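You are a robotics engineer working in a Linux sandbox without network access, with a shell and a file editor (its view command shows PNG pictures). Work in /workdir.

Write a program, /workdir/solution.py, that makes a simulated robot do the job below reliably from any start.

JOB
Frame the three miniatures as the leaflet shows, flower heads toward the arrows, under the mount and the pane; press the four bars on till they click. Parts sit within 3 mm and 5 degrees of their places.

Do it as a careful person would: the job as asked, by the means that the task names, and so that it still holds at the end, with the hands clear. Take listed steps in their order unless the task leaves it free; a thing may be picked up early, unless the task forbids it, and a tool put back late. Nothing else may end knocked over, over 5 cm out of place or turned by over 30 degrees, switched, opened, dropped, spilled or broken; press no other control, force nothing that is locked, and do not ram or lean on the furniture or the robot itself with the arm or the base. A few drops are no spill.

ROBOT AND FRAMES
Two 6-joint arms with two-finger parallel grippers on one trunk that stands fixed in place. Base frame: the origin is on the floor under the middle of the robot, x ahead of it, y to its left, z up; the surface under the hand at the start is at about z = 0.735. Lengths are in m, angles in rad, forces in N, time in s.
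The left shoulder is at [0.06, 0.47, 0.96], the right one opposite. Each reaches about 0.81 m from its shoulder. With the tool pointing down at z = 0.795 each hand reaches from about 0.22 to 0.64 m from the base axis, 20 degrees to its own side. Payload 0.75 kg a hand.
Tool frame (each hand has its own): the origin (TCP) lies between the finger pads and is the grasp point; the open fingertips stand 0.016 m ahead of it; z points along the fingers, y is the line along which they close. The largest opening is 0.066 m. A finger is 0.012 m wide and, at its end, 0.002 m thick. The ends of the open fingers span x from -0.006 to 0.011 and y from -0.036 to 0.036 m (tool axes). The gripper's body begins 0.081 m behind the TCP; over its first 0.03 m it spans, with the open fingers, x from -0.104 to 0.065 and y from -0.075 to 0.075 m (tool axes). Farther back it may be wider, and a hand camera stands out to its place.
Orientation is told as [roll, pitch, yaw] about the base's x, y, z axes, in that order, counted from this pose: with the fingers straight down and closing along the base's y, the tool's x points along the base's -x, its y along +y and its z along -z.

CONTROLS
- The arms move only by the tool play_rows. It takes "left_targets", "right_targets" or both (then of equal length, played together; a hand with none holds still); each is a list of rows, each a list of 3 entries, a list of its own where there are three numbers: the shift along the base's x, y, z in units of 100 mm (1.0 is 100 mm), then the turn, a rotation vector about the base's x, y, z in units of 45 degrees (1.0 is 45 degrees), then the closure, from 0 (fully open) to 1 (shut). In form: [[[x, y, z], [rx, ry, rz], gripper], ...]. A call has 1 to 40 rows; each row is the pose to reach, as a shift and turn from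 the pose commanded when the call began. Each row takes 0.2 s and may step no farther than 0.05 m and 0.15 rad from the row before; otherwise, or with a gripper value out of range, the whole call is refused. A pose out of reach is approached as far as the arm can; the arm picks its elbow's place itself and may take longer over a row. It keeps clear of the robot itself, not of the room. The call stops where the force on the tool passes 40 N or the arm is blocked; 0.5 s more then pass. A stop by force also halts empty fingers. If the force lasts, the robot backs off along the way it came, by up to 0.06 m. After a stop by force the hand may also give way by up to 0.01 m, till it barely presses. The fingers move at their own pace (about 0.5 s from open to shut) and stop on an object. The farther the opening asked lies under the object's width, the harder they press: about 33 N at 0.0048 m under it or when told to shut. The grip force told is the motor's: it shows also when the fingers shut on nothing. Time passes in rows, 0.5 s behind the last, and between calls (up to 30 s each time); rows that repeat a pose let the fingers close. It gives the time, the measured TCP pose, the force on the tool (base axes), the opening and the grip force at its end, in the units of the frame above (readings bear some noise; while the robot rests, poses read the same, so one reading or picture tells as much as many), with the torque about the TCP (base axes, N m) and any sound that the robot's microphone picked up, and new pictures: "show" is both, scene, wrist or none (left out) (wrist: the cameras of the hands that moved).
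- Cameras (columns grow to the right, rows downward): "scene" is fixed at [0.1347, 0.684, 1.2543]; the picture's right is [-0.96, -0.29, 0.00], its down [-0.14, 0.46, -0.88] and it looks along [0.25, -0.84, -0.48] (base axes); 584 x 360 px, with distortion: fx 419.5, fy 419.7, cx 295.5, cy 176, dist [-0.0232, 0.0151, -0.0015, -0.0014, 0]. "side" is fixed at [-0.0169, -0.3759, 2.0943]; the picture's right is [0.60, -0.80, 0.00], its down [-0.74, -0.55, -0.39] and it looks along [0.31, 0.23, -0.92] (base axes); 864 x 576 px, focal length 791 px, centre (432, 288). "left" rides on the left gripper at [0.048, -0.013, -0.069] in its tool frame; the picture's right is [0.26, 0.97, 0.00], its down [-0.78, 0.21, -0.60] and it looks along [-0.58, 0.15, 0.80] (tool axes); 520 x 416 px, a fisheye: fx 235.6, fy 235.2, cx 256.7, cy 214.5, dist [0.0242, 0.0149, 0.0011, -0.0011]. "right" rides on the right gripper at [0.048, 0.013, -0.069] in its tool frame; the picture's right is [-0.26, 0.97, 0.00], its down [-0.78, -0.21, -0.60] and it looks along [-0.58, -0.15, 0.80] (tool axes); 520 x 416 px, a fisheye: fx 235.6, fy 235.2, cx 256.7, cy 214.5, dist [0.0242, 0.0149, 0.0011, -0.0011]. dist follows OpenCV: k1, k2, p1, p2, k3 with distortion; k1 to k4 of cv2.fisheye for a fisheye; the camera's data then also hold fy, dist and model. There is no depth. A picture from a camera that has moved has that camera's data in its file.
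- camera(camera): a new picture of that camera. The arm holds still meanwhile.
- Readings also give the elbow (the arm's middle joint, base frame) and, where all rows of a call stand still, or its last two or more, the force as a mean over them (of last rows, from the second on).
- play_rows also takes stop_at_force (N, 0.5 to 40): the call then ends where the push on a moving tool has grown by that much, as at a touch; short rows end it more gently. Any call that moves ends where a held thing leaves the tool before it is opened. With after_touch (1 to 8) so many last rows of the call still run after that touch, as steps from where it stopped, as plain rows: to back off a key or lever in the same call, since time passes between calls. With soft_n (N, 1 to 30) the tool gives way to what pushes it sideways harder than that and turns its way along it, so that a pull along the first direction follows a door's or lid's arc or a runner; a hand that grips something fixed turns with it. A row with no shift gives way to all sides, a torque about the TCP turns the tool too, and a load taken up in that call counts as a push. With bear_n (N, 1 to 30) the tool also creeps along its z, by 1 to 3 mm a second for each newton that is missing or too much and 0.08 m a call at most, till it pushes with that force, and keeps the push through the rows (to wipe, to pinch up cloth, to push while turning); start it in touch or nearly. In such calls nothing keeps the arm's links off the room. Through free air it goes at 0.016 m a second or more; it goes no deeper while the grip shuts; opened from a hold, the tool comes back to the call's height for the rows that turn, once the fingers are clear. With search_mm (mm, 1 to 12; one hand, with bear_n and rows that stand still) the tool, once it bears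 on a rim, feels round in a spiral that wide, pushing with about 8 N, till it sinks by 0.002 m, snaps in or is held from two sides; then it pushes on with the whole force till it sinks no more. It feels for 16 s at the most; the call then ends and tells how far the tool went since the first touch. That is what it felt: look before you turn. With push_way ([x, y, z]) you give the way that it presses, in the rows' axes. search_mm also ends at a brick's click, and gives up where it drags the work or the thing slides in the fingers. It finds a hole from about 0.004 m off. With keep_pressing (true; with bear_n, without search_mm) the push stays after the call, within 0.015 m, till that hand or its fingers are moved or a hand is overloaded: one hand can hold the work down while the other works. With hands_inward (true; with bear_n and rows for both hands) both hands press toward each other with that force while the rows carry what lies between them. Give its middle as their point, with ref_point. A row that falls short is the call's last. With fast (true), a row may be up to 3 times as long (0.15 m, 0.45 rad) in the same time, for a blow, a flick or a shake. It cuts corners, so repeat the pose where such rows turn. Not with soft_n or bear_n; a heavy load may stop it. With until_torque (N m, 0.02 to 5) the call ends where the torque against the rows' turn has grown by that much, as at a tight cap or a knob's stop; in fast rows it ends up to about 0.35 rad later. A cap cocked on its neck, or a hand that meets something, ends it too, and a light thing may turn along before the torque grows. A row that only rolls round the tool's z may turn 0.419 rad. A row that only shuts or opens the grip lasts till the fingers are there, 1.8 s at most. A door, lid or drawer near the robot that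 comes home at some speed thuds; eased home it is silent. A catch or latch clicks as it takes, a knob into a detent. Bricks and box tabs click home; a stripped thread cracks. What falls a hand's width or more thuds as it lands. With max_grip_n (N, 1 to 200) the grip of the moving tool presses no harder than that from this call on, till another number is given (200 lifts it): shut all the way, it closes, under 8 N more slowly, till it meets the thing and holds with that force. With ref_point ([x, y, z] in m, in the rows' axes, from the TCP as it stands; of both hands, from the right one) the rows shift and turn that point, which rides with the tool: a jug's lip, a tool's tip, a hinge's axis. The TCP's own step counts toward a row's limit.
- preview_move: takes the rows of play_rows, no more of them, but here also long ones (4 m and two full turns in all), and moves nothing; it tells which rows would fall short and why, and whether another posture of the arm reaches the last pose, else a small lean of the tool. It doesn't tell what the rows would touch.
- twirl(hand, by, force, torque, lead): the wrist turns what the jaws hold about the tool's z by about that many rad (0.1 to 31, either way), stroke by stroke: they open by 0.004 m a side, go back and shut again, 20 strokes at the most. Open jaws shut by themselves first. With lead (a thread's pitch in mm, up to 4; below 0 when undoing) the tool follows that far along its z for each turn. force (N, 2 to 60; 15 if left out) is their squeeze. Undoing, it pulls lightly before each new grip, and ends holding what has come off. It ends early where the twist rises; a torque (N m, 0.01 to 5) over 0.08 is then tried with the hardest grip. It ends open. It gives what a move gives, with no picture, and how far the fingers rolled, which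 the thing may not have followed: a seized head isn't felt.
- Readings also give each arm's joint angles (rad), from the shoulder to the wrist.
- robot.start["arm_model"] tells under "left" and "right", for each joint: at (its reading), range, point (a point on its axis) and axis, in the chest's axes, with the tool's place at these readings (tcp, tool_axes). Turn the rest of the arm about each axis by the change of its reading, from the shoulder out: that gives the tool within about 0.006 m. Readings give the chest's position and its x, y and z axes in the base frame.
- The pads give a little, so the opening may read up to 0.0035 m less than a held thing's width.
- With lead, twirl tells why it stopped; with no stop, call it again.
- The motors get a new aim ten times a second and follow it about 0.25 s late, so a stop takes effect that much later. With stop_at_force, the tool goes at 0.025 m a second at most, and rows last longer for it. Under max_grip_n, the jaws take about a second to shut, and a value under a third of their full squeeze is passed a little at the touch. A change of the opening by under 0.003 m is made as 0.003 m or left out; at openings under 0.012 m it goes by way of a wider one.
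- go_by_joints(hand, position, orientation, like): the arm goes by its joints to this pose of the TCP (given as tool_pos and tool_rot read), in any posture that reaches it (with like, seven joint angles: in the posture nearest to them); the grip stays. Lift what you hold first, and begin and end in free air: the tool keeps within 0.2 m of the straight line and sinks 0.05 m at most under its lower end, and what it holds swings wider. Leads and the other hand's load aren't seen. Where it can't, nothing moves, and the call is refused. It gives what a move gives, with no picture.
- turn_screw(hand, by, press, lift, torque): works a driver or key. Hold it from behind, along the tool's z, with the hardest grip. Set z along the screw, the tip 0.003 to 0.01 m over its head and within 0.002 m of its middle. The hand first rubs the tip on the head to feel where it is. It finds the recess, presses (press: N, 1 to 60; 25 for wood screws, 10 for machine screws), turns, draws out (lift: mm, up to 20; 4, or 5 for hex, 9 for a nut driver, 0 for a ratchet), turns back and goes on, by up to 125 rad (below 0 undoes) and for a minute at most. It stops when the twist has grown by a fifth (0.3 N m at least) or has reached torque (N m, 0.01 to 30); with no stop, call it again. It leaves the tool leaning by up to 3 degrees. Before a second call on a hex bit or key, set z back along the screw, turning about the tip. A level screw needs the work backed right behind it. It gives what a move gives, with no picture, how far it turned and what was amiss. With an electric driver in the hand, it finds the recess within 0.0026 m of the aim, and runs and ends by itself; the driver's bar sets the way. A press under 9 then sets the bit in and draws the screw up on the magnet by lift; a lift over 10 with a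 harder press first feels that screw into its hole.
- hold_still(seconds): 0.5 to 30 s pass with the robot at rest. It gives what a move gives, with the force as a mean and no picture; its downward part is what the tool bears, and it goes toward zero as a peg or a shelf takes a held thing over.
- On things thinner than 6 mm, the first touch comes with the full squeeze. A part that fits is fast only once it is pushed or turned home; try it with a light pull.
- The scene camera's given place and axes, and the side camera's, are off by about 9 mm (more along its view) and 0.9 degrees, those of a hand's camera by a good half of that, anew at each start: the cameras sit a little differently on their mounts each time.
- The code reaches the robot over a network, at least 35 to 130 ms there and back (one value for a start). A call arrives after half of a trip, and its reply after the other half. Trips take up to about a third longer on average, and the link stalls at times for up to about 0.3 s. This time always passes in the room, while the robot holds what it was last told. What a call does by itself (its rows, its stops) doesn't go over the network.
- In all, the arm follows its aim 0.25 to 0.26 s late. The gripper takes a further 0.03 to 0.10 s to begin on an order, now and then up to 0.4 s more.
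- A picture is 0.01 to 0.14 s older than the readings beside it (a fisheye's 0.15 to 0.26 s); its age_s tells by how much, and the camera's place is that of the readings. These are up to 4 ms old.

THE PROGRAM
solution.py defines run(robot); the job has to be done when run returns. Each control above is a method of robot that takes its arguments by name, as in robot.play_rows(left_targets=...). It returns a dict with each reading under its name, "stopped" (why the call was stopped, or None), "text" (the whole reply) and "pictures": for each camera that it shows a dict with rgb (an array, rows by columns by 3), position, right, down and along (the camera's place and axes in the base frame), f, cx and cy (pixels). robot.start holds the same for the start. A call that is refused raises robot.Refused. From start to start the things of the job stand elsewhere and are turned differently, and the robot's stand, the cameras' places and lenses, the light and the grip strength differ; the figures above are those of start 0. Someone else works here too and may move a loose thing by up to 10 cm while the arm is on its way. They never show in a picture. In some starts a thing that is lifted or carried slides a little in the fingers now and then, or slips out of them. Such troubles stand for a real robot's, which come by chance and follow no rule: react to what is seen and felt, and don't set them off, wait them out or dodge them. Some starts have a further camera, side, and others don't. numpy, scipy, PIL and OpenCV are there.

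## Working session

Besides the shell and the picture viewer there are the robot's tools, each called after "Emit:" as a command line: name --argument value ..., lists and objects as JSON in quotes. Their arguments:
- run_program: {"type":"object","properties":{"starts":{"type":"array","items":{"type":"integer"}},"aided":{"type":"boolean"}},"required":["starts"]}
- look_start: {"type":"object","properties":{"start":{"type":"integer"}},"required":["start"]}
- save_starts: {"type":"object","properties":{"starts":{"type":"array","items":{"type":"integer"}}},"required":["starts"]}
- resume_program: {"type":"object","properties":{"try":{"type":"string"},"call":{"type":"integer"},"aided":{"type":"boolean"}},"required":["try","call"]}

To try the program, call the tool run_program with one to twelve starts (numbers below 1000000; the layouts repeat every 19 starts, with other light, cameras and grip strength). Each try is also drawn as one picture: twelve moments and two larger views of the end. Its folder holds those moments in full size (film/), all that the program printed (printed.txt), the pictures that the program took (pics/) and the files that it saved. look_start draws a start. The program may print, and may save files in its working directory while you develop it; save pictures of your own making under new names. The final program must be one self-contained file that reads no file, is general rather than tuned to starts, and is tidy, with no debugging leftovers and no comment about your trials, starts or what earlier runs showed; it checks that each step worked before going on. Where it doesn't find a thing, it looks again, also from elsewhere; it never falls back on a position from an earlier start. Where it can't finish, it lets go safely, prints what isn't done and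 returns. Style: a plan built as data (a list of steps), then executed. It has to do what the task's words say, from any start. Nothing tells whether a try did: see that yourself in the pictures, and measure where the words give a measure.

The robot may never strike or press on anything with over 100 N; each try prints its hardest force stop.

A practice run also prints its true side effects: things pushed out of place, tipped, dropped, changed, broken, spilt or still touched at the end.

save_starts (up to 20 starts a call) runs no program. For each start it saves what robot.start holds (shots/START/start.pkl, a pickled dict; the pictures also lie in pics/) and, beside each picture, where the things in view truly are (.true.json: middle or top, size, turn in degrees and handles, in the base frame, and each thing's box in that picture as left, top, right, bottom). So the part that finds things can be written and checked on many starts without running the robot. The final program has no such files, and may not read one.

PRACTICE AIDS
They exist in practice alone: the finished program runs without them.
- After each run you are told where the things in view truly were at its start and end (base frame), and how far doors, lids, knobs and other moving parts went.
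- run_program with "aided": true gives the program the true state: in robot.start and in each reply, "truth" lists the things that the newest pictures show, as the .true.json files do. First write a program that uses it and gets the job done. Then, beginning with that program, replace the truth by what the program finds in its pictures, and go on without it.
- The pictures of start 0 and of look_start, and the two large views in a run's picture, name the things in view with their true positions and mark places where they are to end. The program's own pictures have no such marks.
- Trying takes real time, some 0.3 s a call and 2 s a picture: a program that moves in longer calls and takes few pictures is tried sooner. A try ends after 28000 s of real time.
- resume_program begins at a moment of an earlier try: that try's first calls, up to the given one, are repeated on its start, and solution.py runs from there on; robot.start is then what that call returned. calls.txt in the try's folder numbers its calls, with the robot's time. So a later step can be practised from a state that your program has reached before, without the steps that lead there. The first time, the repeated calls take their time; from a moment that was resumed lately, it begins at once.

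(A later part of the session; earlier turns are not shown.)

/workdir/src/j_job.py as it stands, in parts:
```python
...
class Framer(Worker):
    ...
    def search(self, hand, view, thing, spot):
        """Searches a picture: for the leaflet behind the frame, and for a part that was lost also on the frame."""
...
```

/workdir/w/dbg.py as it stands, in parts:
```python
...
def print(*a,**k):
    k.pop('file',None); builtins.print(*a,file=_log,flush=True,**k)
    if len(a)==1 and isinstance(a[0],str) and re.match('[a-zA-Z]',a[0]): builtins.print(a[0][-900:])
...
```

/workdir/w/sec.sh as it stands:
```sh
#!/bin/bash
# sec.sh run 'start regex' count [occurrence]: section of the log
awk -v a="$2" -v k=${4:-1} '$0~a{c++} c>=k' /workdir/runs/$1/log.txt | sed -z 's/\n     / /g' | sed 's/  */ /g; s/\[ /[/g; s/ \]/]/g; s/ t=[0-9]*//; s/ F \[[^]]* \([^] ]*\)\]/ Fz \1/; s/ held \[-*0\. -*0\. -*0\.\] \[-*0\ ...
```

Emit:
run_program --starts '[60,64,73,67,62,69]' --aided true

```text
start 60: the program ran to its end; ended at 1019 s after 937 calls; force stops 0; side effects: none; picture: runs/015_start60/film.png
truly, at the start (base frame, m): triple picture frame middle [0.52, -0.135, 0.751], turned -90.0 degrees; pink cosmos miniature middle [0.403, 0.057, 0.749], turned -86.0 degrees; purple agapanthus miniature middle [0.392, 0.217, 0.749], turned -86.0 degrees; yellow daisy miniature middle [0.397, 0.137, 0.749], turned -86.0 degrees; green window mount middle [0.482, 0.143, 0.75], turned -86.0 degrees; clear pane middle [0.572, 0.149, 0.75], turned -86.0 degrees; long frame bar middle [0.573, -0.42, 0.747], turned -89.0 degrees; long frame bar middle [0.513, -0.42, 0.747], turned -89.0 degrees; short frame bar middle [0.613, -0.191, 0.741], turned 80.0 degrees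; short frame bar middle [0.408, -0.098, 0.741], turned 149.0 degrees; board for pictures middle [0.482, 0.143, 0.742], turned -86.0 degrees; board for frame bars middle [0.489, -0.421, 0.738], turned -89.0 degrees; leaflet middle [0.722, -0.135, 0.882], turned -90.0 degrees
truly, at the end (base frame, m): triple picture frame middle [0.519, -0.135, 0.751], turned -90.0 degrees; pink cosmos miniature middle [0.518, -0.076, 0.752], turned -90.0 degrees; purple agapanthus miniature middle [0.52, -0.135, 0.752], turned -90.0 degrees; yellow daisy miniature middle [0.52, -0.195, 0.752], turned -90.0 degrees; green window mount middle [0.519, -0.135, 0.756], turned -90.0 degrees; clear pane middle [0.519, -0.135, 0.758], turned -90.0 degrees; long frame bar middle [0.556, -0.135, 0.767], turned -90.0 degrees; long frame bar middle [0.482, -0.135, 0.767], turned -90.0 degrees; short frame bar middle [0.519, -0.033, 0.767], turned 91.0 degrees; short frame bar middle [0.519, -0.237, 0.767], turned -89.0 degrees; board for frame bars middle [0.489, -0.421, 0.738], turned -89.0 degrees
lay the mount in: there is no way to bring the mount to its place
Done.
robot time 1019 real 1398 cpu 200 looks 272

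start 64: the program ran to its end; ended at 740 s after 633 calls; force stops 0; side effects: none; picture: runs/015_start64/film.png
truly, at the start (base frame, m): triple picture frame middle [0.473, 0.077, 0.751], turned -95.0 degrees; pink cosmos miniature middle [0.38, 0.283, 0.749], turned -85.0 degrees; purple agapanthus miniature middle [0.366, 0.442, 0.749], turned -85.0 degrees; yellow daisy miniature middle [0.373, 0.363, 0.749], turned -85.0 degrees; green window mount middle [0.458, 0.37, 0.75], turned -85.0 degrees; clear pane middle [0.547, 0.377, 0.75], turned -85.0 degrees; long frame bar middle [0.617, -0.18, 0.746], turned -179.0 degrees; long frame bar middle [0.475, -0.22, 0.747], turned -90.0 degrees; short frame bar middle [0.307, -0.222, 0.745], turned 113.0 degrees; short frame bar middle [0.324, 0.022, 0.741], turned 156.0 degrees; board for pictures middle [0.458, 0.37, 0.742], turned -85.0 degrees; board for frame bars middle [0.45, -0.22, 0.738], turned -90.0 degrees; leaflet middle [0.672, 0.065, 0.882], turned -90.0 degrees
truly, at the end (base frame, m): triple picture frame middle [0.473, 0.076, 0.751], turned -96.0 degrees; pink cosmos miniature middle [0.48, 0.135, 0.752], turned -96.0 degrees; purple agapanthus miniature middle [0.473, 0.075, 0.752], turned -96.0 degrees; yellow daisy miniature middle [0.468, 0.016, 0.752], turned -96.0 degrees; green window mount middle [0.472, 0.075, 0.756], turned 84.0 degrees; clear pane middle [0.473, 0.076, 0.758], turned -96.0 degrees; long frame bar middle [0.51, 0.072, 0.767], turned -96.0 degrees; long frame bar middle [0.437, 0.08, 0.767], turned -96.0 degrees; short frame bar middle [0.462, -0.026, 0.767], turned -97.0 degrees; short frame bar middle [0.484, 0.177, 0.767], turned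 -96.0 degrees; board for pictures middle [0.458, 0.37, 0.742], turned -85.0 degrees; board for frame bars middle [0.45, -0.22, 0.738], turned -90.0 degrees
lay the first short bar in: the first short bar slid in the jaws
lay the first short bar in: the first short bar slid in the jaws
lay the second short bar in: the second short bar slid in the jaws
lay the second short bar in: the second short bar slid in the jaws
Done.
robot time 740 real 1060 cpu 156 looks 173

start 73: the program ran to its end; ended at 1268 s after 1054 calls; force stops 0; side effects: none; picture: runs/015_start73/film.png
truly, at the start (base frame, m): triple picture frame middle [0.588, -0.03, 0.751], turned -89.0 degrees; pink cosmos miniature middle [0.457, 0.164, 0.749], turned -88.0 degrees; purple agapanthus miniature middle [0.453, 0.324, 0.749], turned -88.0 degrees; yellow daisy miniature middle [0.455, 0.244, 0.749], turned -88.0 degrees; green window mount middle [0.54, 0.246, 0.75], turned -88.0 degrees; clear pane middle [0.63, 0.249, 0.75], turned -88.0 degrees; long frame bar middle [0.421, -0.139, 0.744], turned 79.0 degrees; long frame bar middle [0.575, -0.32, 0.747], turned -90.0 degrees; short frame bar middle [0.389, -0.287, 0.741], turned 78.0 degrees; short frame bar middle [0.39, -0.375, 0.741], turned -118.0 degrees; board for pictures middle [0.54, 0.246, 0.742], turned -88.0 degrees; board for frame bars middle [0.55, -0.32, 0.738], turned -90.0 degrees
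truly, at the end (base frame, m): triple picture frame middle [0.555, -0.008, 0.751], turned -86.0 degrees; pink cosmos miniature middle [0.455, 0.164, 0.749], turned 7.0 degrees; purple agapanthus miniature middle [0.453, 0.324, 0.749], turned -88.0 degrees; yellow daisy miniature middle [0.455, 0.244, 0.749], turned -88.0 degrees; green window mount middle [0.54, 0.246, 0.75], turned -88.0 degrees; clear pane middle [0.63, 0.249, 0.75], turned -88.0 degrees; long frame bar middle [0.42, -0.14, 0.741], turned 80.0 degrees; long frame bar middle [0.575, -0.32, 0.747], turned -90.0 degrees; short frame bar middle [0.389, -0.287, 0.741], turned 78.0 degrees; short frame bar middle [0.39, -0.375, 0.741], turned -118.0 degrees; board for frame bars middle [0.55, -0.32, 0.738], turned -90.0 degrees; board for pictures middle [0.54, 0.246, 0.742], turned -88.0 degrees
bring the frame within reach: the frame is not where it was
bring the frame within reach: the frame is not where it was
lay the pink miniature in: the pink miniature slid in the jaws
lay the pink miniature in: the pink miniature slid in the jaws
lay the pink miniature in: the pink miniature slid in the jaws
lay the pink miniature in: the pink miniature slid in the jaws
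bring the frame within reach: the frame is not where it was
bring the frame within reach: the frame is not where it was
lay the pink miniature in: the pink miniature slid in the jaws
lay the pink miniature in: the pink miniature slid in the jaws
lay the pink miniature in: the pink miniature slid in the jaws
lay the pink miniature in: the pink miniature slid in the jaws
lay the pink miniature in: the pink miniature slid in the jaws
Not done: lay the pink miniature in; lay the purple miniature in; lay the yellow miniature in; lay the mount in; lay the pane in; feel that the pane lies flat; lay the first long bar in; press the first long bar on; lay the second long bar in; press the second long bar on; lay the first short bar in; press the first short bar on; lay the second short bar in; press the second short bar on
robot time 1268 real 1653 cpu 270 looks 238

start 67: the program ran to its end; ended at 931 s after 813 calls; force stops 0; side effects: none; picture: runs/015_start67/film.png
truly, at the start (base frame, m): triple picture frame middle [0.361, 0.064, 0.751], turned -94.0 degrees; pink cosmos miniature middle [0.23, 0.281, 0.749], turned -96.0 degrees; purple agapanthus miniature middle [0.247, 0.44, 0.749], turned -96.0 degrees; yellow daisy miniature middle [0.239, 0.36, 0.749], turned -96.0 degrees; green window mount middle [0.323, 0.352, 0.75], turned -96.0 degrees; clear pane middle [0.413, 0.342, 0.75], turned -96.0 degrees; long frame bar middle [0.519, -0.287, 0.745], turned -63.0 degrees; long frame bar middle [0.373, -0.238, 0.747], turned -88.0 degrees; short frame bar middle [0.459, 0.014, 0.741], turned -16.0 degrees; short frame bar middle [0.322, -0.175, 0.747], turned -33.0 degrees; leaflet middle [0.559, 0.083, 0.882], turned -90.0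 degrees; board for pictures middle [0.323, 0.352, 0.742], turned -96.0 degrees; board for frame bars middle [0.349, -0.239, 0.738], turned -88.0 degrees; leaflet middle [0.574, -0.165, 1.417], turned -90.0 degrees
truly, at the end (base frame, m): triple picture frame middle [0.362, 0.061, 0.751], turned -95.0 degrees; pink cosmos miniature middle [0.368, 0.121, 0.752], turned -95.0 degrees; purple agapanthus miniature middle [0.362, 0.06, 0.752], turned -95.0 degrees; yellow daisy miniature middle [0.358, 0.001, 0.752], turned -95.0 degrees; green window mount middle [0.362, 0.061, 0.756], turned -95.0 degrees; clear pane middle [0.362, 0.062, 0.758], turned 85.0 degrees; long frame bar middle [0.399, 0.058, 0.767], turned -95.0 degrees; long frame bar middle [0.325, 0.064, 0.767], turned 85.0 degrees; short frame bar middle [0.371, 0.163, 0.767], turned 85.0 degrees; short frame bar middle [0.353, -0.04, 0.767], turned 85.0 degrees; board for pictures middle [0.323, 0.352, 0.742], turned -96.0 degrees; board for frame bars middle [0.349, -0.239, 0.738], turned -88.0 degrees
lay the first short bar in: the first short bar is not where it was
lay the first short bar in: the first short bar slid in the jaws
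lay the first short bar in: the first short bar slid in the jaws
lay the first short bar in: the first short bar slid in the jaws
Done.
robot time 931 real 1366 cpu 237 looks 256

start 62: the program ran to its end; ended at 699 s after 590 calls; force stops 0; side effects: none; picture: runs/015_start62/film.png
truly, at the start (base frame, m): triple picture frame middle [0.412, -0.073, 0.751], turned -91.0 degrees; pink cosmos miniature middle [0.31, 0.134, 0.749], turned -94.0 degrees; purple agapanthus miniature middle [0.322, 0.293, 0.749], turned -94.0 degrees; yellow daisy miniature middle [0.316, 0.214, 0.749], turned -94.0 degrees; green window mount middle [0.401, 0.207, 0.75], turned -94.0 degrees; clear pane middle [0.491, 0.2, 0.75], turned -94.0 degrees; long frame bar middle [0.244, -0.378, 0.741], turned 89.0 degrees; long frame bar middle [0.425, -0.37, 0.747], turned -90.0 degrees; short frame bar middle [0.532, -0.37, 0.745], turned -172.0 degrees; short frame bar middle [0.364, -0.287, 0.747], turned -81.0 degrees; board for pictures middle [0.401, 0.207, 0.742], turned -94.0 degrees; leaflet middle [0.615, -0.081, 0.882], turned -89.0 degrees; board for frame bars middle [0.4, -0.37, 0.738], turned -90.0 degrees; leaflet middle [0.624, -0.315, 1.417], turned -90.0 degrees
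truly, at the end (base frame, m): triple picture frame middle [0.413, -0.071, 0.751], turned -92.0 degrees; pink cosmos miniature middle [0.415, -0.012, 0.752], turned -92.0 degrees; purple agapanthus miniature middle [0.414, -0.072, 0.752], turned -92.0 degrees; yellow daisy miniature middle [0.41, -0.132, 0.752], turned -92.0 degrees; green window mount middle [0.414, -0.072, 0.756], turned -92.0 degrees; clear pane middle [0.412, -0.072, 0.758], turned -92.0 degrees; long frame bar middle [0.45, -0.072, 0.767], turned -92.0 degrees; long frame bar middle [0.376, -0.07, 0.767], turned -92.0 degrees; short frame bar middle [0.41, -0.173, 0.767], turned -92.0 degrees; short frame bar middle [0.416, 0.031, 0.767], turned 88.0 degrees; board for frame bars middle [0.4, -0.37, 0.738], turned -90.0 degrees; board for pictures middle [0.401, 0.207, 0.742], turned -94.0 degrees
Done.
robot time 699 real 967 cpu 156 looks 172

start 69: the program ran to its end; ended at 861 s after 754 calls; force stops 0; side effects: none; picture: runs/015_start69/film.png
truly, at the start (base frame, m): triple picture frame middle [0.445, -0.088, 0.751], turned -82.0 degrees; pink cosmos miniature middle [0.331, 0.122, 0.749], turned -87.0 degrees; purple agapanthus miniature middle [0.323, 0.281, 0.749], turned -87.0 degrees; yellow daisy miniature middle [0.327, 0.202, 0.749], turned -87.0 degrees; green window mount middle [0.412, 0.206, 0.75], turned -87.0 degrees; clear pane middle [0.501, 0.211, 0.75], turned -87.0 degrees; long frame bar middle [0.535, -0.439, 0.746], turned -172.0 degrees; long frame bar middle [0.395, -0.396, 0.747], turned -92.0 degrees; short frame bar middle [0.292, -0.054, 0.741], turned -27.0 degrees; short frame bar middle [0.321, -0.448, 0.747], turned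 -47.0 degrees; board for frame bars middle [0.37, -0.395, 0.738], turned -92.0 degrees; board for pictures middle [0.412, 0.206, 0.742], turned -87.0 degrees; leaflet middle [0.622, -0.085, 0.882], turned -90.0 degrees
truly, at the end (base frame, m): triple picture frame middle [0.446, -0.085, 0.751], turned -82.0 degrees; pink cosmos miniature middle [0.438, -0.026, 0.752], turned -82.0 degrees; purple agapanthus miniature middle [0.446, -0.085, 0.752], turned -82.0 degrees; yellow daisy miniature middle [0.454, -0.145, 0.752], turned -82.0 degrees; green window mount middle [0.446, -0.086, 0.756], turned -82.0 degrees; clear pane middle [0.446, -0.085, 0.758], turned -82.0 degrees; long frame bar middle [0.41, -0.09, 0.767], turned -82.0 degrees; long frame bar middle [0.483, -0.08, 0.767], turned 98.0 degrees; short frame bar middle [0.461, -0.186, 0.767], turned 98.0 degrees; short frame bar middle [0.431, 0.016, 0.767], turned 99.0 degrees; board for frame bars middle [0.37, -0.395, 0.738], turned -92.0 degrees; board for pictures middle [0.412, 0.206, 0.742], turned -87.0 degrees
Done.
robot time 861 real 1207 cpu 155 looks 203
```

```bash
cd /workdir
w/sec.sh 015_start73 'L[0-9]+ ' 400 1 200 | grep -E '^(==|[a-z])|tips|RUB|TRUTH tri|found frame' | cut -c1-200 | head -42
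```

```text
 found frame [579.3 -20.3 735.] -88 tilt 0
== touch frame [0. -39. 13.8] right lean 25
 tips [-3.1 -35.1 15.7] z 15.58 Fz 9.4
 RUB [0.8 1.4 0.1] 8N [1. 1.4 0.1] 3N [1. 1.3 0.] 2N [-12.8 -2. -0.4] 2N [-16.6 -2.3 -0.3] 1N [-17.5 -1.8 -0.3] 6N [-40.2 -4.7 -14.] -4N [-45.1 -1.2 -13.7] -5N [-43.5 1. -9.6] -2N [-60.5 -4.4 -14.2] -
 TRUTH triple picture frame [577. -29. 751.] -86.0 0
bring the frame within reach: the frame is not where it was
 found frame [573.8 -24.8 735.] -85 tilt 0
== touch frame [0. -39. 13.8] right lean 25
 tips [-2.6 -33.4 15.7] z 15.67 Fz 6.8
 RUB [1.5 0.6 -0.5] 4N [-0.7 -0.4 -0.] -6N [-14.3 0.5 -1.4] -7N [-17.6 1.1 -3.] -7N [-17.3 -0.3 -3.] -7N [-30.4 0.1 -1.6] -6N [-34.1 -0.5 -0.5] -6N [-35.9 -0.7 -3.7] 4N [-49. -0.8 -1.2] -6N [-64.8 0.2
bring the frame within reach: the frame is not where it was
 found frame [572.5 -24.8 735.1] -85 tilt 0
== touch frame [0. -39. 13.8] right lean 25
 tips [-3.3 -33.1 16.] z 15.97 Fz 5.8
 RUB [1.6 1.8 0.2] 4N [-0.2 0.2 -0.1] -6N [-13.7 1.1 -1.2] -6N [-17.4 -1.2 -1.1] -7N [-16.3 0.8 -1.2] 4N [-29.9 1.6 0.1] -7N [-33.1 0.2 0.3] -6N [-47. 1.8 0.6] -6N [-48. 0.1 -0.3] -7N [-63.8 2. 0.4] -
== pick pink miniature left grip [-7.2 0. 16.2] lean 25 roll 0 on frame from [451.9 167.5 745.7] to [503.3 35.2 748.9]
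== lay pink miniature left grip [-8. -0.1 16.3] lean 25 roll -0 on frame from [454.5 168.3 769.] to [503.3 35.2 748.9]
lay the pink miniature in: the pink miniature slid in the jaws
== lay pink miniature left grip [-8.6 0.4 12.1] lean 30 roll 3 on one board from [503.3 33.9 757.8] to [450.2 168.1 745.5]
 TRUTH triple picture frame [571. -25. 751.] -85.0 0
== pick pink miniature left grip [-7.2 0. 16.2] lean 25 roll 0 on frame from [448.8 166.2 745.5] to [503.3 35.2 748.9]
== lay pink miniature left grip [-6.9 -0. 16.4] lean 25 roll -0 on frame from [448. 165. 776.6] to [503.3 35.2 748.9]
lay the pink miniature in: the pink miniature slid in the jaws
== lay pink miniature left grip [-6.8 0.3 13.4] lean 26 roll 2 on one board from [504.2 34.1 759.] to [449.5 168.8 745.6]
== pick pink miniature left grip [-7.2 0. 16.2] lean 25 roll 0 on frame from [447. 170. 745.7] to [503.3 35.2 748.9]
== lay pink miniature left grip [-7. -0.1 15.9] lean 25 roll 0 on frame from [447.6 169.7 773.] to [503.3 35.2 748.9]
lay the pink miniature in: the pink miniature slid in the jaws
== lay pink miniature left grip [-7. 0.2 12.7] lean 26 roll 2 on one board from [503.3 34.9 758.8] to [449.2 169.3 745.6]
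== pick pink miniature left grip [-7.2 0. 16.2] lean 25 roll 0 on frame from [447.6 169.2 745.7] to [503.3 35.2 748.9]
== lay pink miniature left grip [-7.1 -0. 16.2] lean 25 roll -0 on frame from [447.6 170. 774.7] to [503.3 35.2 748.9]
lay the pink miniature in: the pink miniature slid in the jaws
== lay pink miniature left grip [-7.1 0.1 13.4] lean 26 roll 1 on one board from [503.9 34.5 758.9] to [449.1 169.6 745.6]
== touch frame [0. -39. 13.8] right lean 20
bring the frame within reach: the frame is not where it was
 found frame [562.5 -17.1 735.] -85 tilt 0
== touch frame [0. -39. 13.8] right lean 25
 tips [-3.6 -33.5 15.8] z 15.81 Fz 5.4
 RUB [2.5 2.6 0.] 5N [0.3 0.1 -0.2] -5N [-11.3 0.1 -0.3] -6N [-17.3 -1.3 -3.3] -7N [-16.7 -0.9 -2.7] 2N [-29.2 0.3 -2.5] -6N [-32.1 0.8 -2.3] -7N [-33.8 -2.4 -3.3] -6N [-47. 1. -2.6] -6N [-50.4 -1. -3
bring the frame within reach: the frame is not where it was
 found frame [561.5 -16.8 735.] -85 tilt 0
== touch frame [0. -39. 13.8] right lean 25
 tips [-4.7 -35.5 16.4] z 16.40 Fz 6.6
```

View /workdir/runs/015_start73/film.png

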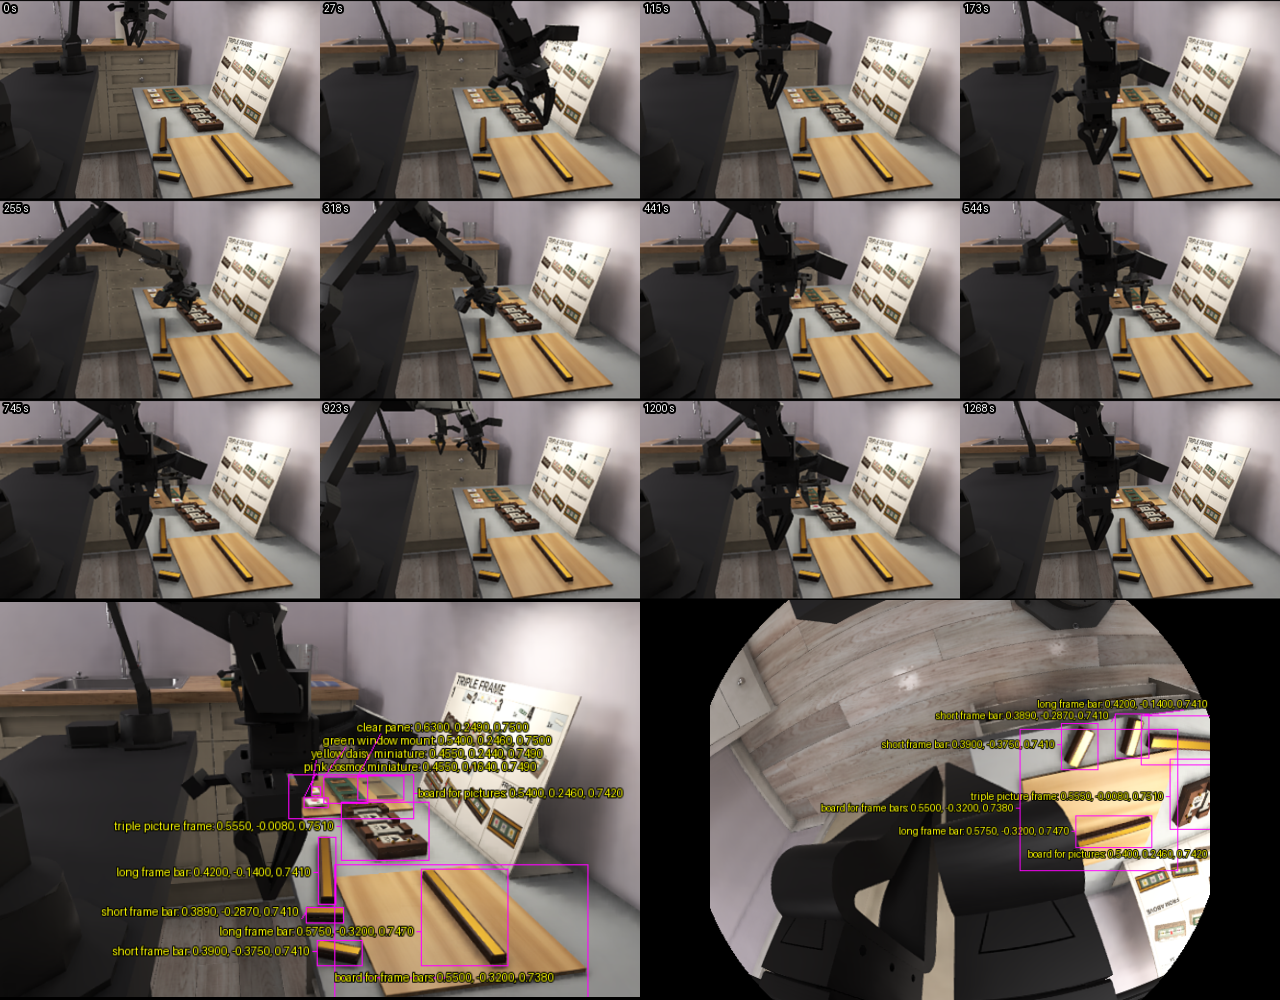

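```bash
cd /workdir; w/sec.sh 015_start64 '== pick first short' 36 1 170 | grep -v ' tool \[' | sed 's/fshort//; s/ frame[^ ]*//'; echo; w/sec.sh 015_start67 '== pick first short' 60 1 150 | grep -E '^(==|[a-z])|found|TRUTH'
```

```text
== pick first short bar left grip [-3.8 0. 19.] lean 0 roll 0 on from [327. 25.3 735.2] to [485.1 184.3 760.5]
 L134 c460 n0 :50/0.91x0.70 held [0.5 -0. -0.2] [-0.1 0.3 0.] w 20.2
 L135 c466 n0 =:50/0.91 held [0.5 -0. -0.2] [-0.1 0.3 0.] w 20.2
== lay first short bar left grip [-3.3 0. 19.2] lean 0 roll 0 on from [327. 25.2 765.9] to [485.2 184.4 760.5]
 L136 c470 n0 =:55/1.00 part [-1.6 -0.7 47.1] [0.3 0.2 -0.2] Fz -5.5 w 20.2
 L137 c472 n0 :55/1.00(0.5mm,1.1d) held [-0.2 0.1 0.5] [-0. 1.1 -0.3] part [1. -0.2 20.9] [-0.1 0.7 -0.7] Fz 4.6 w 20.2
 L138 c481 n8 W:52/1.00(1.6mm,9.8d) held [1.5 -0.1 -0.1] [-0.2 -8.7 0.6] part [1.6 -0.2 8.4] [-0.1 -10. 0.9] Fz 0.8 w 20.2
lay the first short bar in: the first short bar slid in the jaws
== lay first short bar left grip [-1.8 0.1 19.3] lean -8 roll 0 on from [486.8 184.1 768.7] to [485.2 184.4 760.4]
 L139 c485 n0 W:53/1.00(0.9mm,2.4d) held [-0.1 0.1 0.7] [-0.1 2.3 -0.5] part [1.6 -2.1 43.9] [-0.4 1.5 -0.5] Fz -5.4 w 20.2
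 L140 c487 n0 :53/1.00 held [-0.1 0. 0.4] [-0.1 1.5 -0.3] part [-0.1 -1.1 17.4] [0.1 -1. 0.2] Fz 2.6 w 20.2
 L141 c495 n7 W:53/0.96(0.7mm,6.2d) held [-1.4 0.1 1.3] [0. 7.7 0.1] part [-0.3 0.5 9.1] [0.4 6.3 0.5] Fz -0.3 w 20.2
lay the first short bar in: the first short bar slid in the jaws
== lay first short bar left grip [-3.4 0.1 18.2] lean -1 roll 0 on from [485.2 183.9 769.6] to [485. 184.4 760.4]
 L142 c499 n0 =:55/1.00 part [0.9 0.9 41.6] [0.5 0.5 -0.1] Fz 2. w 20.2
 L143 c501 n0 =:55/1.00 part [-0.3 -1.4 20.5] [-0.4 -0. -0.3] Fz 3.8 w 20.2
 L144 c505 n3 =:48/0.87x0.59 part [-0.5 0.3 9.3] [0.2 0.4 -0.1] Fz -1.2 w 20.2
 L145 c507 n1 =:48/0.87x0.59 part [0.6 -0.9 6.9] [-0. 0.1 0.3] Fz 5.7 w 20.2
 L146 c509 n1 =:54/1.00 part [-0.1 0.5 2.2] [0.4 0.3 0.1] Fz 2.4 w 20.2
 ->lower True
 TRUTH short bar [482. 180. 768.] -95.0 0
 L147 c512 n0 :56/1.00(1.6mm,0.7d) part [-0.2 0.2 1.2] [0.1 -0.5 -0.4] Fz -7.6 w 28.3
== touch first short bar [0. 0. 13.2] left lean 0
 L148 c514 n0 :42/1.00
 L149 c516 n0 :35/1.00
 tips [1. -0.5 12.7] z 38.36 Fz 9.0
 [0.1 0. -0.1] 12N [0.2 -0.2 -0.2] 14N [0.2 -0.5 -0.3] 18N [1. -1.2 -0.4] 22N >> c525 heard: snap
 [2.2 -1.8 -1.3] 22N
 L150 c527 n4
== pick second short bar right grip [-14.3 0. 18.] lean 25 roll 0 on from [313.9 -219. 739.2] to [469.7 -20. 761.]

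== pick first short bar right grip [3.8 0. 19.] lean 0 roll 0 on frame from [319.6 -171.6 741.] to [351.2 -35.7 760.]
 TRUTH short frame bar [290. -233. 747.] -33.0 0
lay the first short bar in: the first short bar is not where it was
 TRUTH short frame bar [278. -256. 747.] -33.0 0
 found first short bar [275. -252.2 739.7] -122 tilt 4
== pick first short bar right grip [3.8 0. 19.] lean 0 roll 0 on frame from [275. -252.2 739.7] to [351.2 -35.6 760.]
== lay first short bar right grip [4. -0.1 19.2] lean 0 roll 0 on frame from [276.9 -251.6 771.5] to [351.2 -35.6 760.]
lay the first short bar in: the first short bar slid in the jaws
== lay first short bar right grip [1.8 0.1 20.3] lean -7 roll -0 on frame from [351.8 -35.7 769.5] to [351. -35.7 760.]
lay the first short bar in: the first short bar slid in the jaws
== lay first short bar right grip [4. -0. 18.7] lean 3 roll -0 on frame from [351.8 -35.9 767.7] to [351. -35.8 760.]
lay the first short bar in: the first short bar slid in the jaws
== lay first short bar right grip [2.3 0.1 18.7] lean -5 roll -0 on frame from [351.6 -36.2 768.9] to [350.8 -35.7 760.]
 TRUTH short frame bar [352. -41. 768.] 85.0 0
== touch first short bar [0. 0. 13.2] right lean 0
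== pick second short bar left grip [7.2 -4.9 21.6] lean 5 roll 15 on frame from [456. 18.3 735.6] to [367.4 166.9 760.4]
== lay second short bar left grip [7.7 -2.4 22.4] lean 6 roll 10 on frame from [457.3 16.5 760.4] to [367.4 166.7 760.4]
```

```bash
cd /workdir; cat > w/st.py <<'E'
import re,sys,glob,numpy as np
H={'mini':(21,21),'mount':(95,30),'pane':(95,30),'long':(85,0),'short':(15,0)}
R={}
for f in sys.argv[1:]:
    t=open(f+'/log.txt').read().replace('\n     ',' ')
    seq=[];kind=None
    for l in t.split('\n'):
        if l.startswith('== lay'): kind=next(k for k in H if k in l.split('grip')[0]) if 'on frame' in l else None; seq=[]
        elif l.startswith('=='): kind=None
        m=re.search(r' n(\d+) .*part \[([^]]*)\] \[([^]]*)\]',l)
        if kind and m:
            p=np.array(m[2].split(),float);r=np.array(m[3].split(),float); y=abs(r[2])*np.pi/180
            seq.append((int(m[1]),abs(p[0])+y*H[kind][1],abs(p[1])+y*H[kind][0],p[2]))
        if kind and '->lower' in l:
            k=len(seq)
            while k>0 and seq[k-1][0]==1 and (k<2 or seq[k-1][3]<seq[k-2][3]+1.5) and len(seq)-k<10: k-=1
            R.setdefault(kind,[]).append(('T' if 'True' in l else 'F')+' '+' '.join('%.1f/%.1f@%.1f'%s[1:] for s in seq[k:][:4])); seq=[]
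for k,v in R.items():
    print(k,sum(x[0]=='T' for x in v),'of',len(v))
    for x in v:
        if x[0]=='F' or k in('long','pane'): print('  ',x)
E
python3 w/st.py runs/015_start{60,64,67,62,69}
```

```text
mini 15 of 26
   F 1.0/1.1@4.8 0.8/0.9@4.8 0.8/0.9@4.9
   F 0.9/1.8@7.7 0.6/1.5@4.8 0.6/1.5@4.7
   F 0.6/1.2@6.3 0.6/0.7@5.1 0.5/0.6@4.7
   F 0.6/0.0@6.9 0.8/0.7@5.6 1.0/0.8@4.5 1.1/0.8@4.5
   F 1.5/0.9@4.6 1.6/0.7@4.5 1.6/0.6@4.6
   F 1.5/1.0@6.6 1.6/1.4@5.2 1.5/1.3@5.1
   F 2.6/2.3@9.1 1.0/0.7@7.1 0.2/0.0@4.6
   F 2.4/1.9@7.5 2.5/1.3@7.0 2.2/1.0@6.1
   F 0.1/0.0@8.1 2.7/0.6@8.2 1.6/0.9@7.4 1.9/0.5@7.6
   F 0.6/2.0@6.6 0.2/0.6@4.6 0.1/0.7@4.5
   F 0.4/1.0@4.7 0.5/1.3@4.5 0.4/1.2@4.6
mount 5 of 11
   F 1.0/0.9@6.3 1.5/1.4@5.7 1.5/1.3@5.5
   F 1.5/1.8@7.4 0.7/1.1@5.3 1.7/1.0@5.4
   F 0.6/0.5@6.9 0.5/0.3@5.6 1.0/0.6@5.2
   F 0.5/0.6@6.5 0.3/0.9@5.7 0.2/0.9@5.5
   F 0.4/0.6@7.9 0.6/0.8@7.2 0.7/0.8@6.7
   F 1.2/0.2@8.9 1.8/0.9@9.3
pane 5 of 9
   F 0.4/2.1@4.0 0.3/1.2@2.8 0.3/1.2@3.0
   F 0.9/0.5@2.0 1.0/0.8@0.9 0.9/0.3@1.3
   T 0.6/0.7@2.1
   T 0.9/1.7@6.1 0.6/0.7@2.1
   F 2.6/2.1@4.5 1.8/1.2@3.4 1.6/1.1@3.1
   F 2.1/1.8@4.0 1.2/1.1@3.2 1.1/0.6@2.0
   T 1.2/1.6@4.7 0.4/0.2@1.5
   T 0.6/0.7@1.8
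   T 0.2/0.2@1.3
long 10 of 12
   F 0.6/1.5@7.8 0.5/1.2@7.4 0.4/1.0@6.9
   F 0.2/0.5@6.4 0.5/0.2@5.6 0.5/0.2@5.4
   T 0.9/0.2@6.2 0.4/0.5@3.1 0.2/0.3@2.4
   T 0.0/1.3@8.6 1.2/0.7@3.7 1.0/0.3@2.4 1.0/0.7@2.2
   T 0.0/0.6@5.0 0.0/0.4@2.7 0.4/0.7@1.8
   T 1.3/0.7@7.3 1.0/0.4@5.0 0.3/0.6@2.5 0.6/0.1@3.4
   T 0.0/0.2@6.2 0.2/0.1@4.1 0.2/0.4@2.7 0.6/0.8@2.7
   T 0.7/1.6@7.7 1.9/0.6@7.0 0.2/0.3@2.6
   T 0.5/0.7@6.1 0.1/0.3@4.3 0.2/0.5@1.4
   T 1.8/0.8@5.8 0.8/0.1@3.3 1.0/0.4@3.1 1.1/0.5@2.4
   T 0.4/0.4@3.6 0.3/0.7@1.8
   T 0.1/0.9@6.5 0.1/0.7@2.4 0.3/0.8@1.5
short 10 of 10
```

```bash
cd /workdir; grep -n -E '^(==|[a-z])|found' runs/015_start60/log.txt | cut -c1-140 | grep -B3 -A6 'no way' | sed 's/  */ /g'; for s in 60 64 67 62 69; do grep -A40 -m1 '== touch frame' runs/015_start$s/log.txt | grep -E 'tips|RUB' | head -2 | tr '\n' ' ' | sed 's/  */ /g; s/F \[[^]]*\]//g'; echo; done
```

```text
214:== pick yellow miniature right grip [ 6.5 0. 17.2] lean 10 roll 0 on frame from [401.7 -20.3 733.9] to [ 520.7 -196.9 748.9]
229:== lay yellow miniature right grip [ 6.5 0.1 17.4] lean 10 roll -0 on frame from [398.7 -23. 752.9] to [ 520.8 -197. 748.9]
269: found other board [474.3 148.2 734.9] -87 tilt 0
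270:lay the mount in: there is no way to bring the mount to its place
271:== pick mount left grip [-5.2 0. 13. ] lean 5 roll 0 on other board from [481.5 140.9 748.8] to [391.6 103.5 745.8]
286:== lay mount left grip [-5.1 0.1 13.3] lean 4 roll 1 on other board from [472.5 150.7 768.7] to [393.1 103.4 745.7]
298:== pick mount right grip [67.2 0. 12. ] lean 25 roll 0 on frame from [393.6 103. 747. ] to [ 520. -137. 755.1]
313:== lay mount right grip [67. -0.2 12.3] lean 25 roll 0 on frame from [392.6 101.3 765.4] to [ 520.1 -137. 755.1]
327:== pick pane left grip [-67.8 0. 13.8] lean 15 roll 0 on other board from [571.7 147.8 749. ] to [392.8 103.4 745.6]
342:== lay pane left grip [-67. 0.1 15.1] lean 14 roll 0 on other board from [566.2 151.9 770.9] to [393. 103.5 745.6]
 tips [ 24.7 -35. 25.7] z 25.59  tips [-5.2 3.8 23.7] z 23.75  
 tips [ 34.9 -35.1 24.8] z 24.89  tips [ 4.5 4.6 24.1] z 24.09  
 tips [ 29.7 -39. 24.1] z 24.02  tips [ 1.2 0.7 22.7] z 22.66  
 tips [ 27.4 -36.8 24.4] z 24.42  tips [-1.3 0.5 23.6] z 23.56  
 tips [ 28.9 -38.1 23.8] z 23.84  tips [-1. 1.1 22.9] z 22.93  
```

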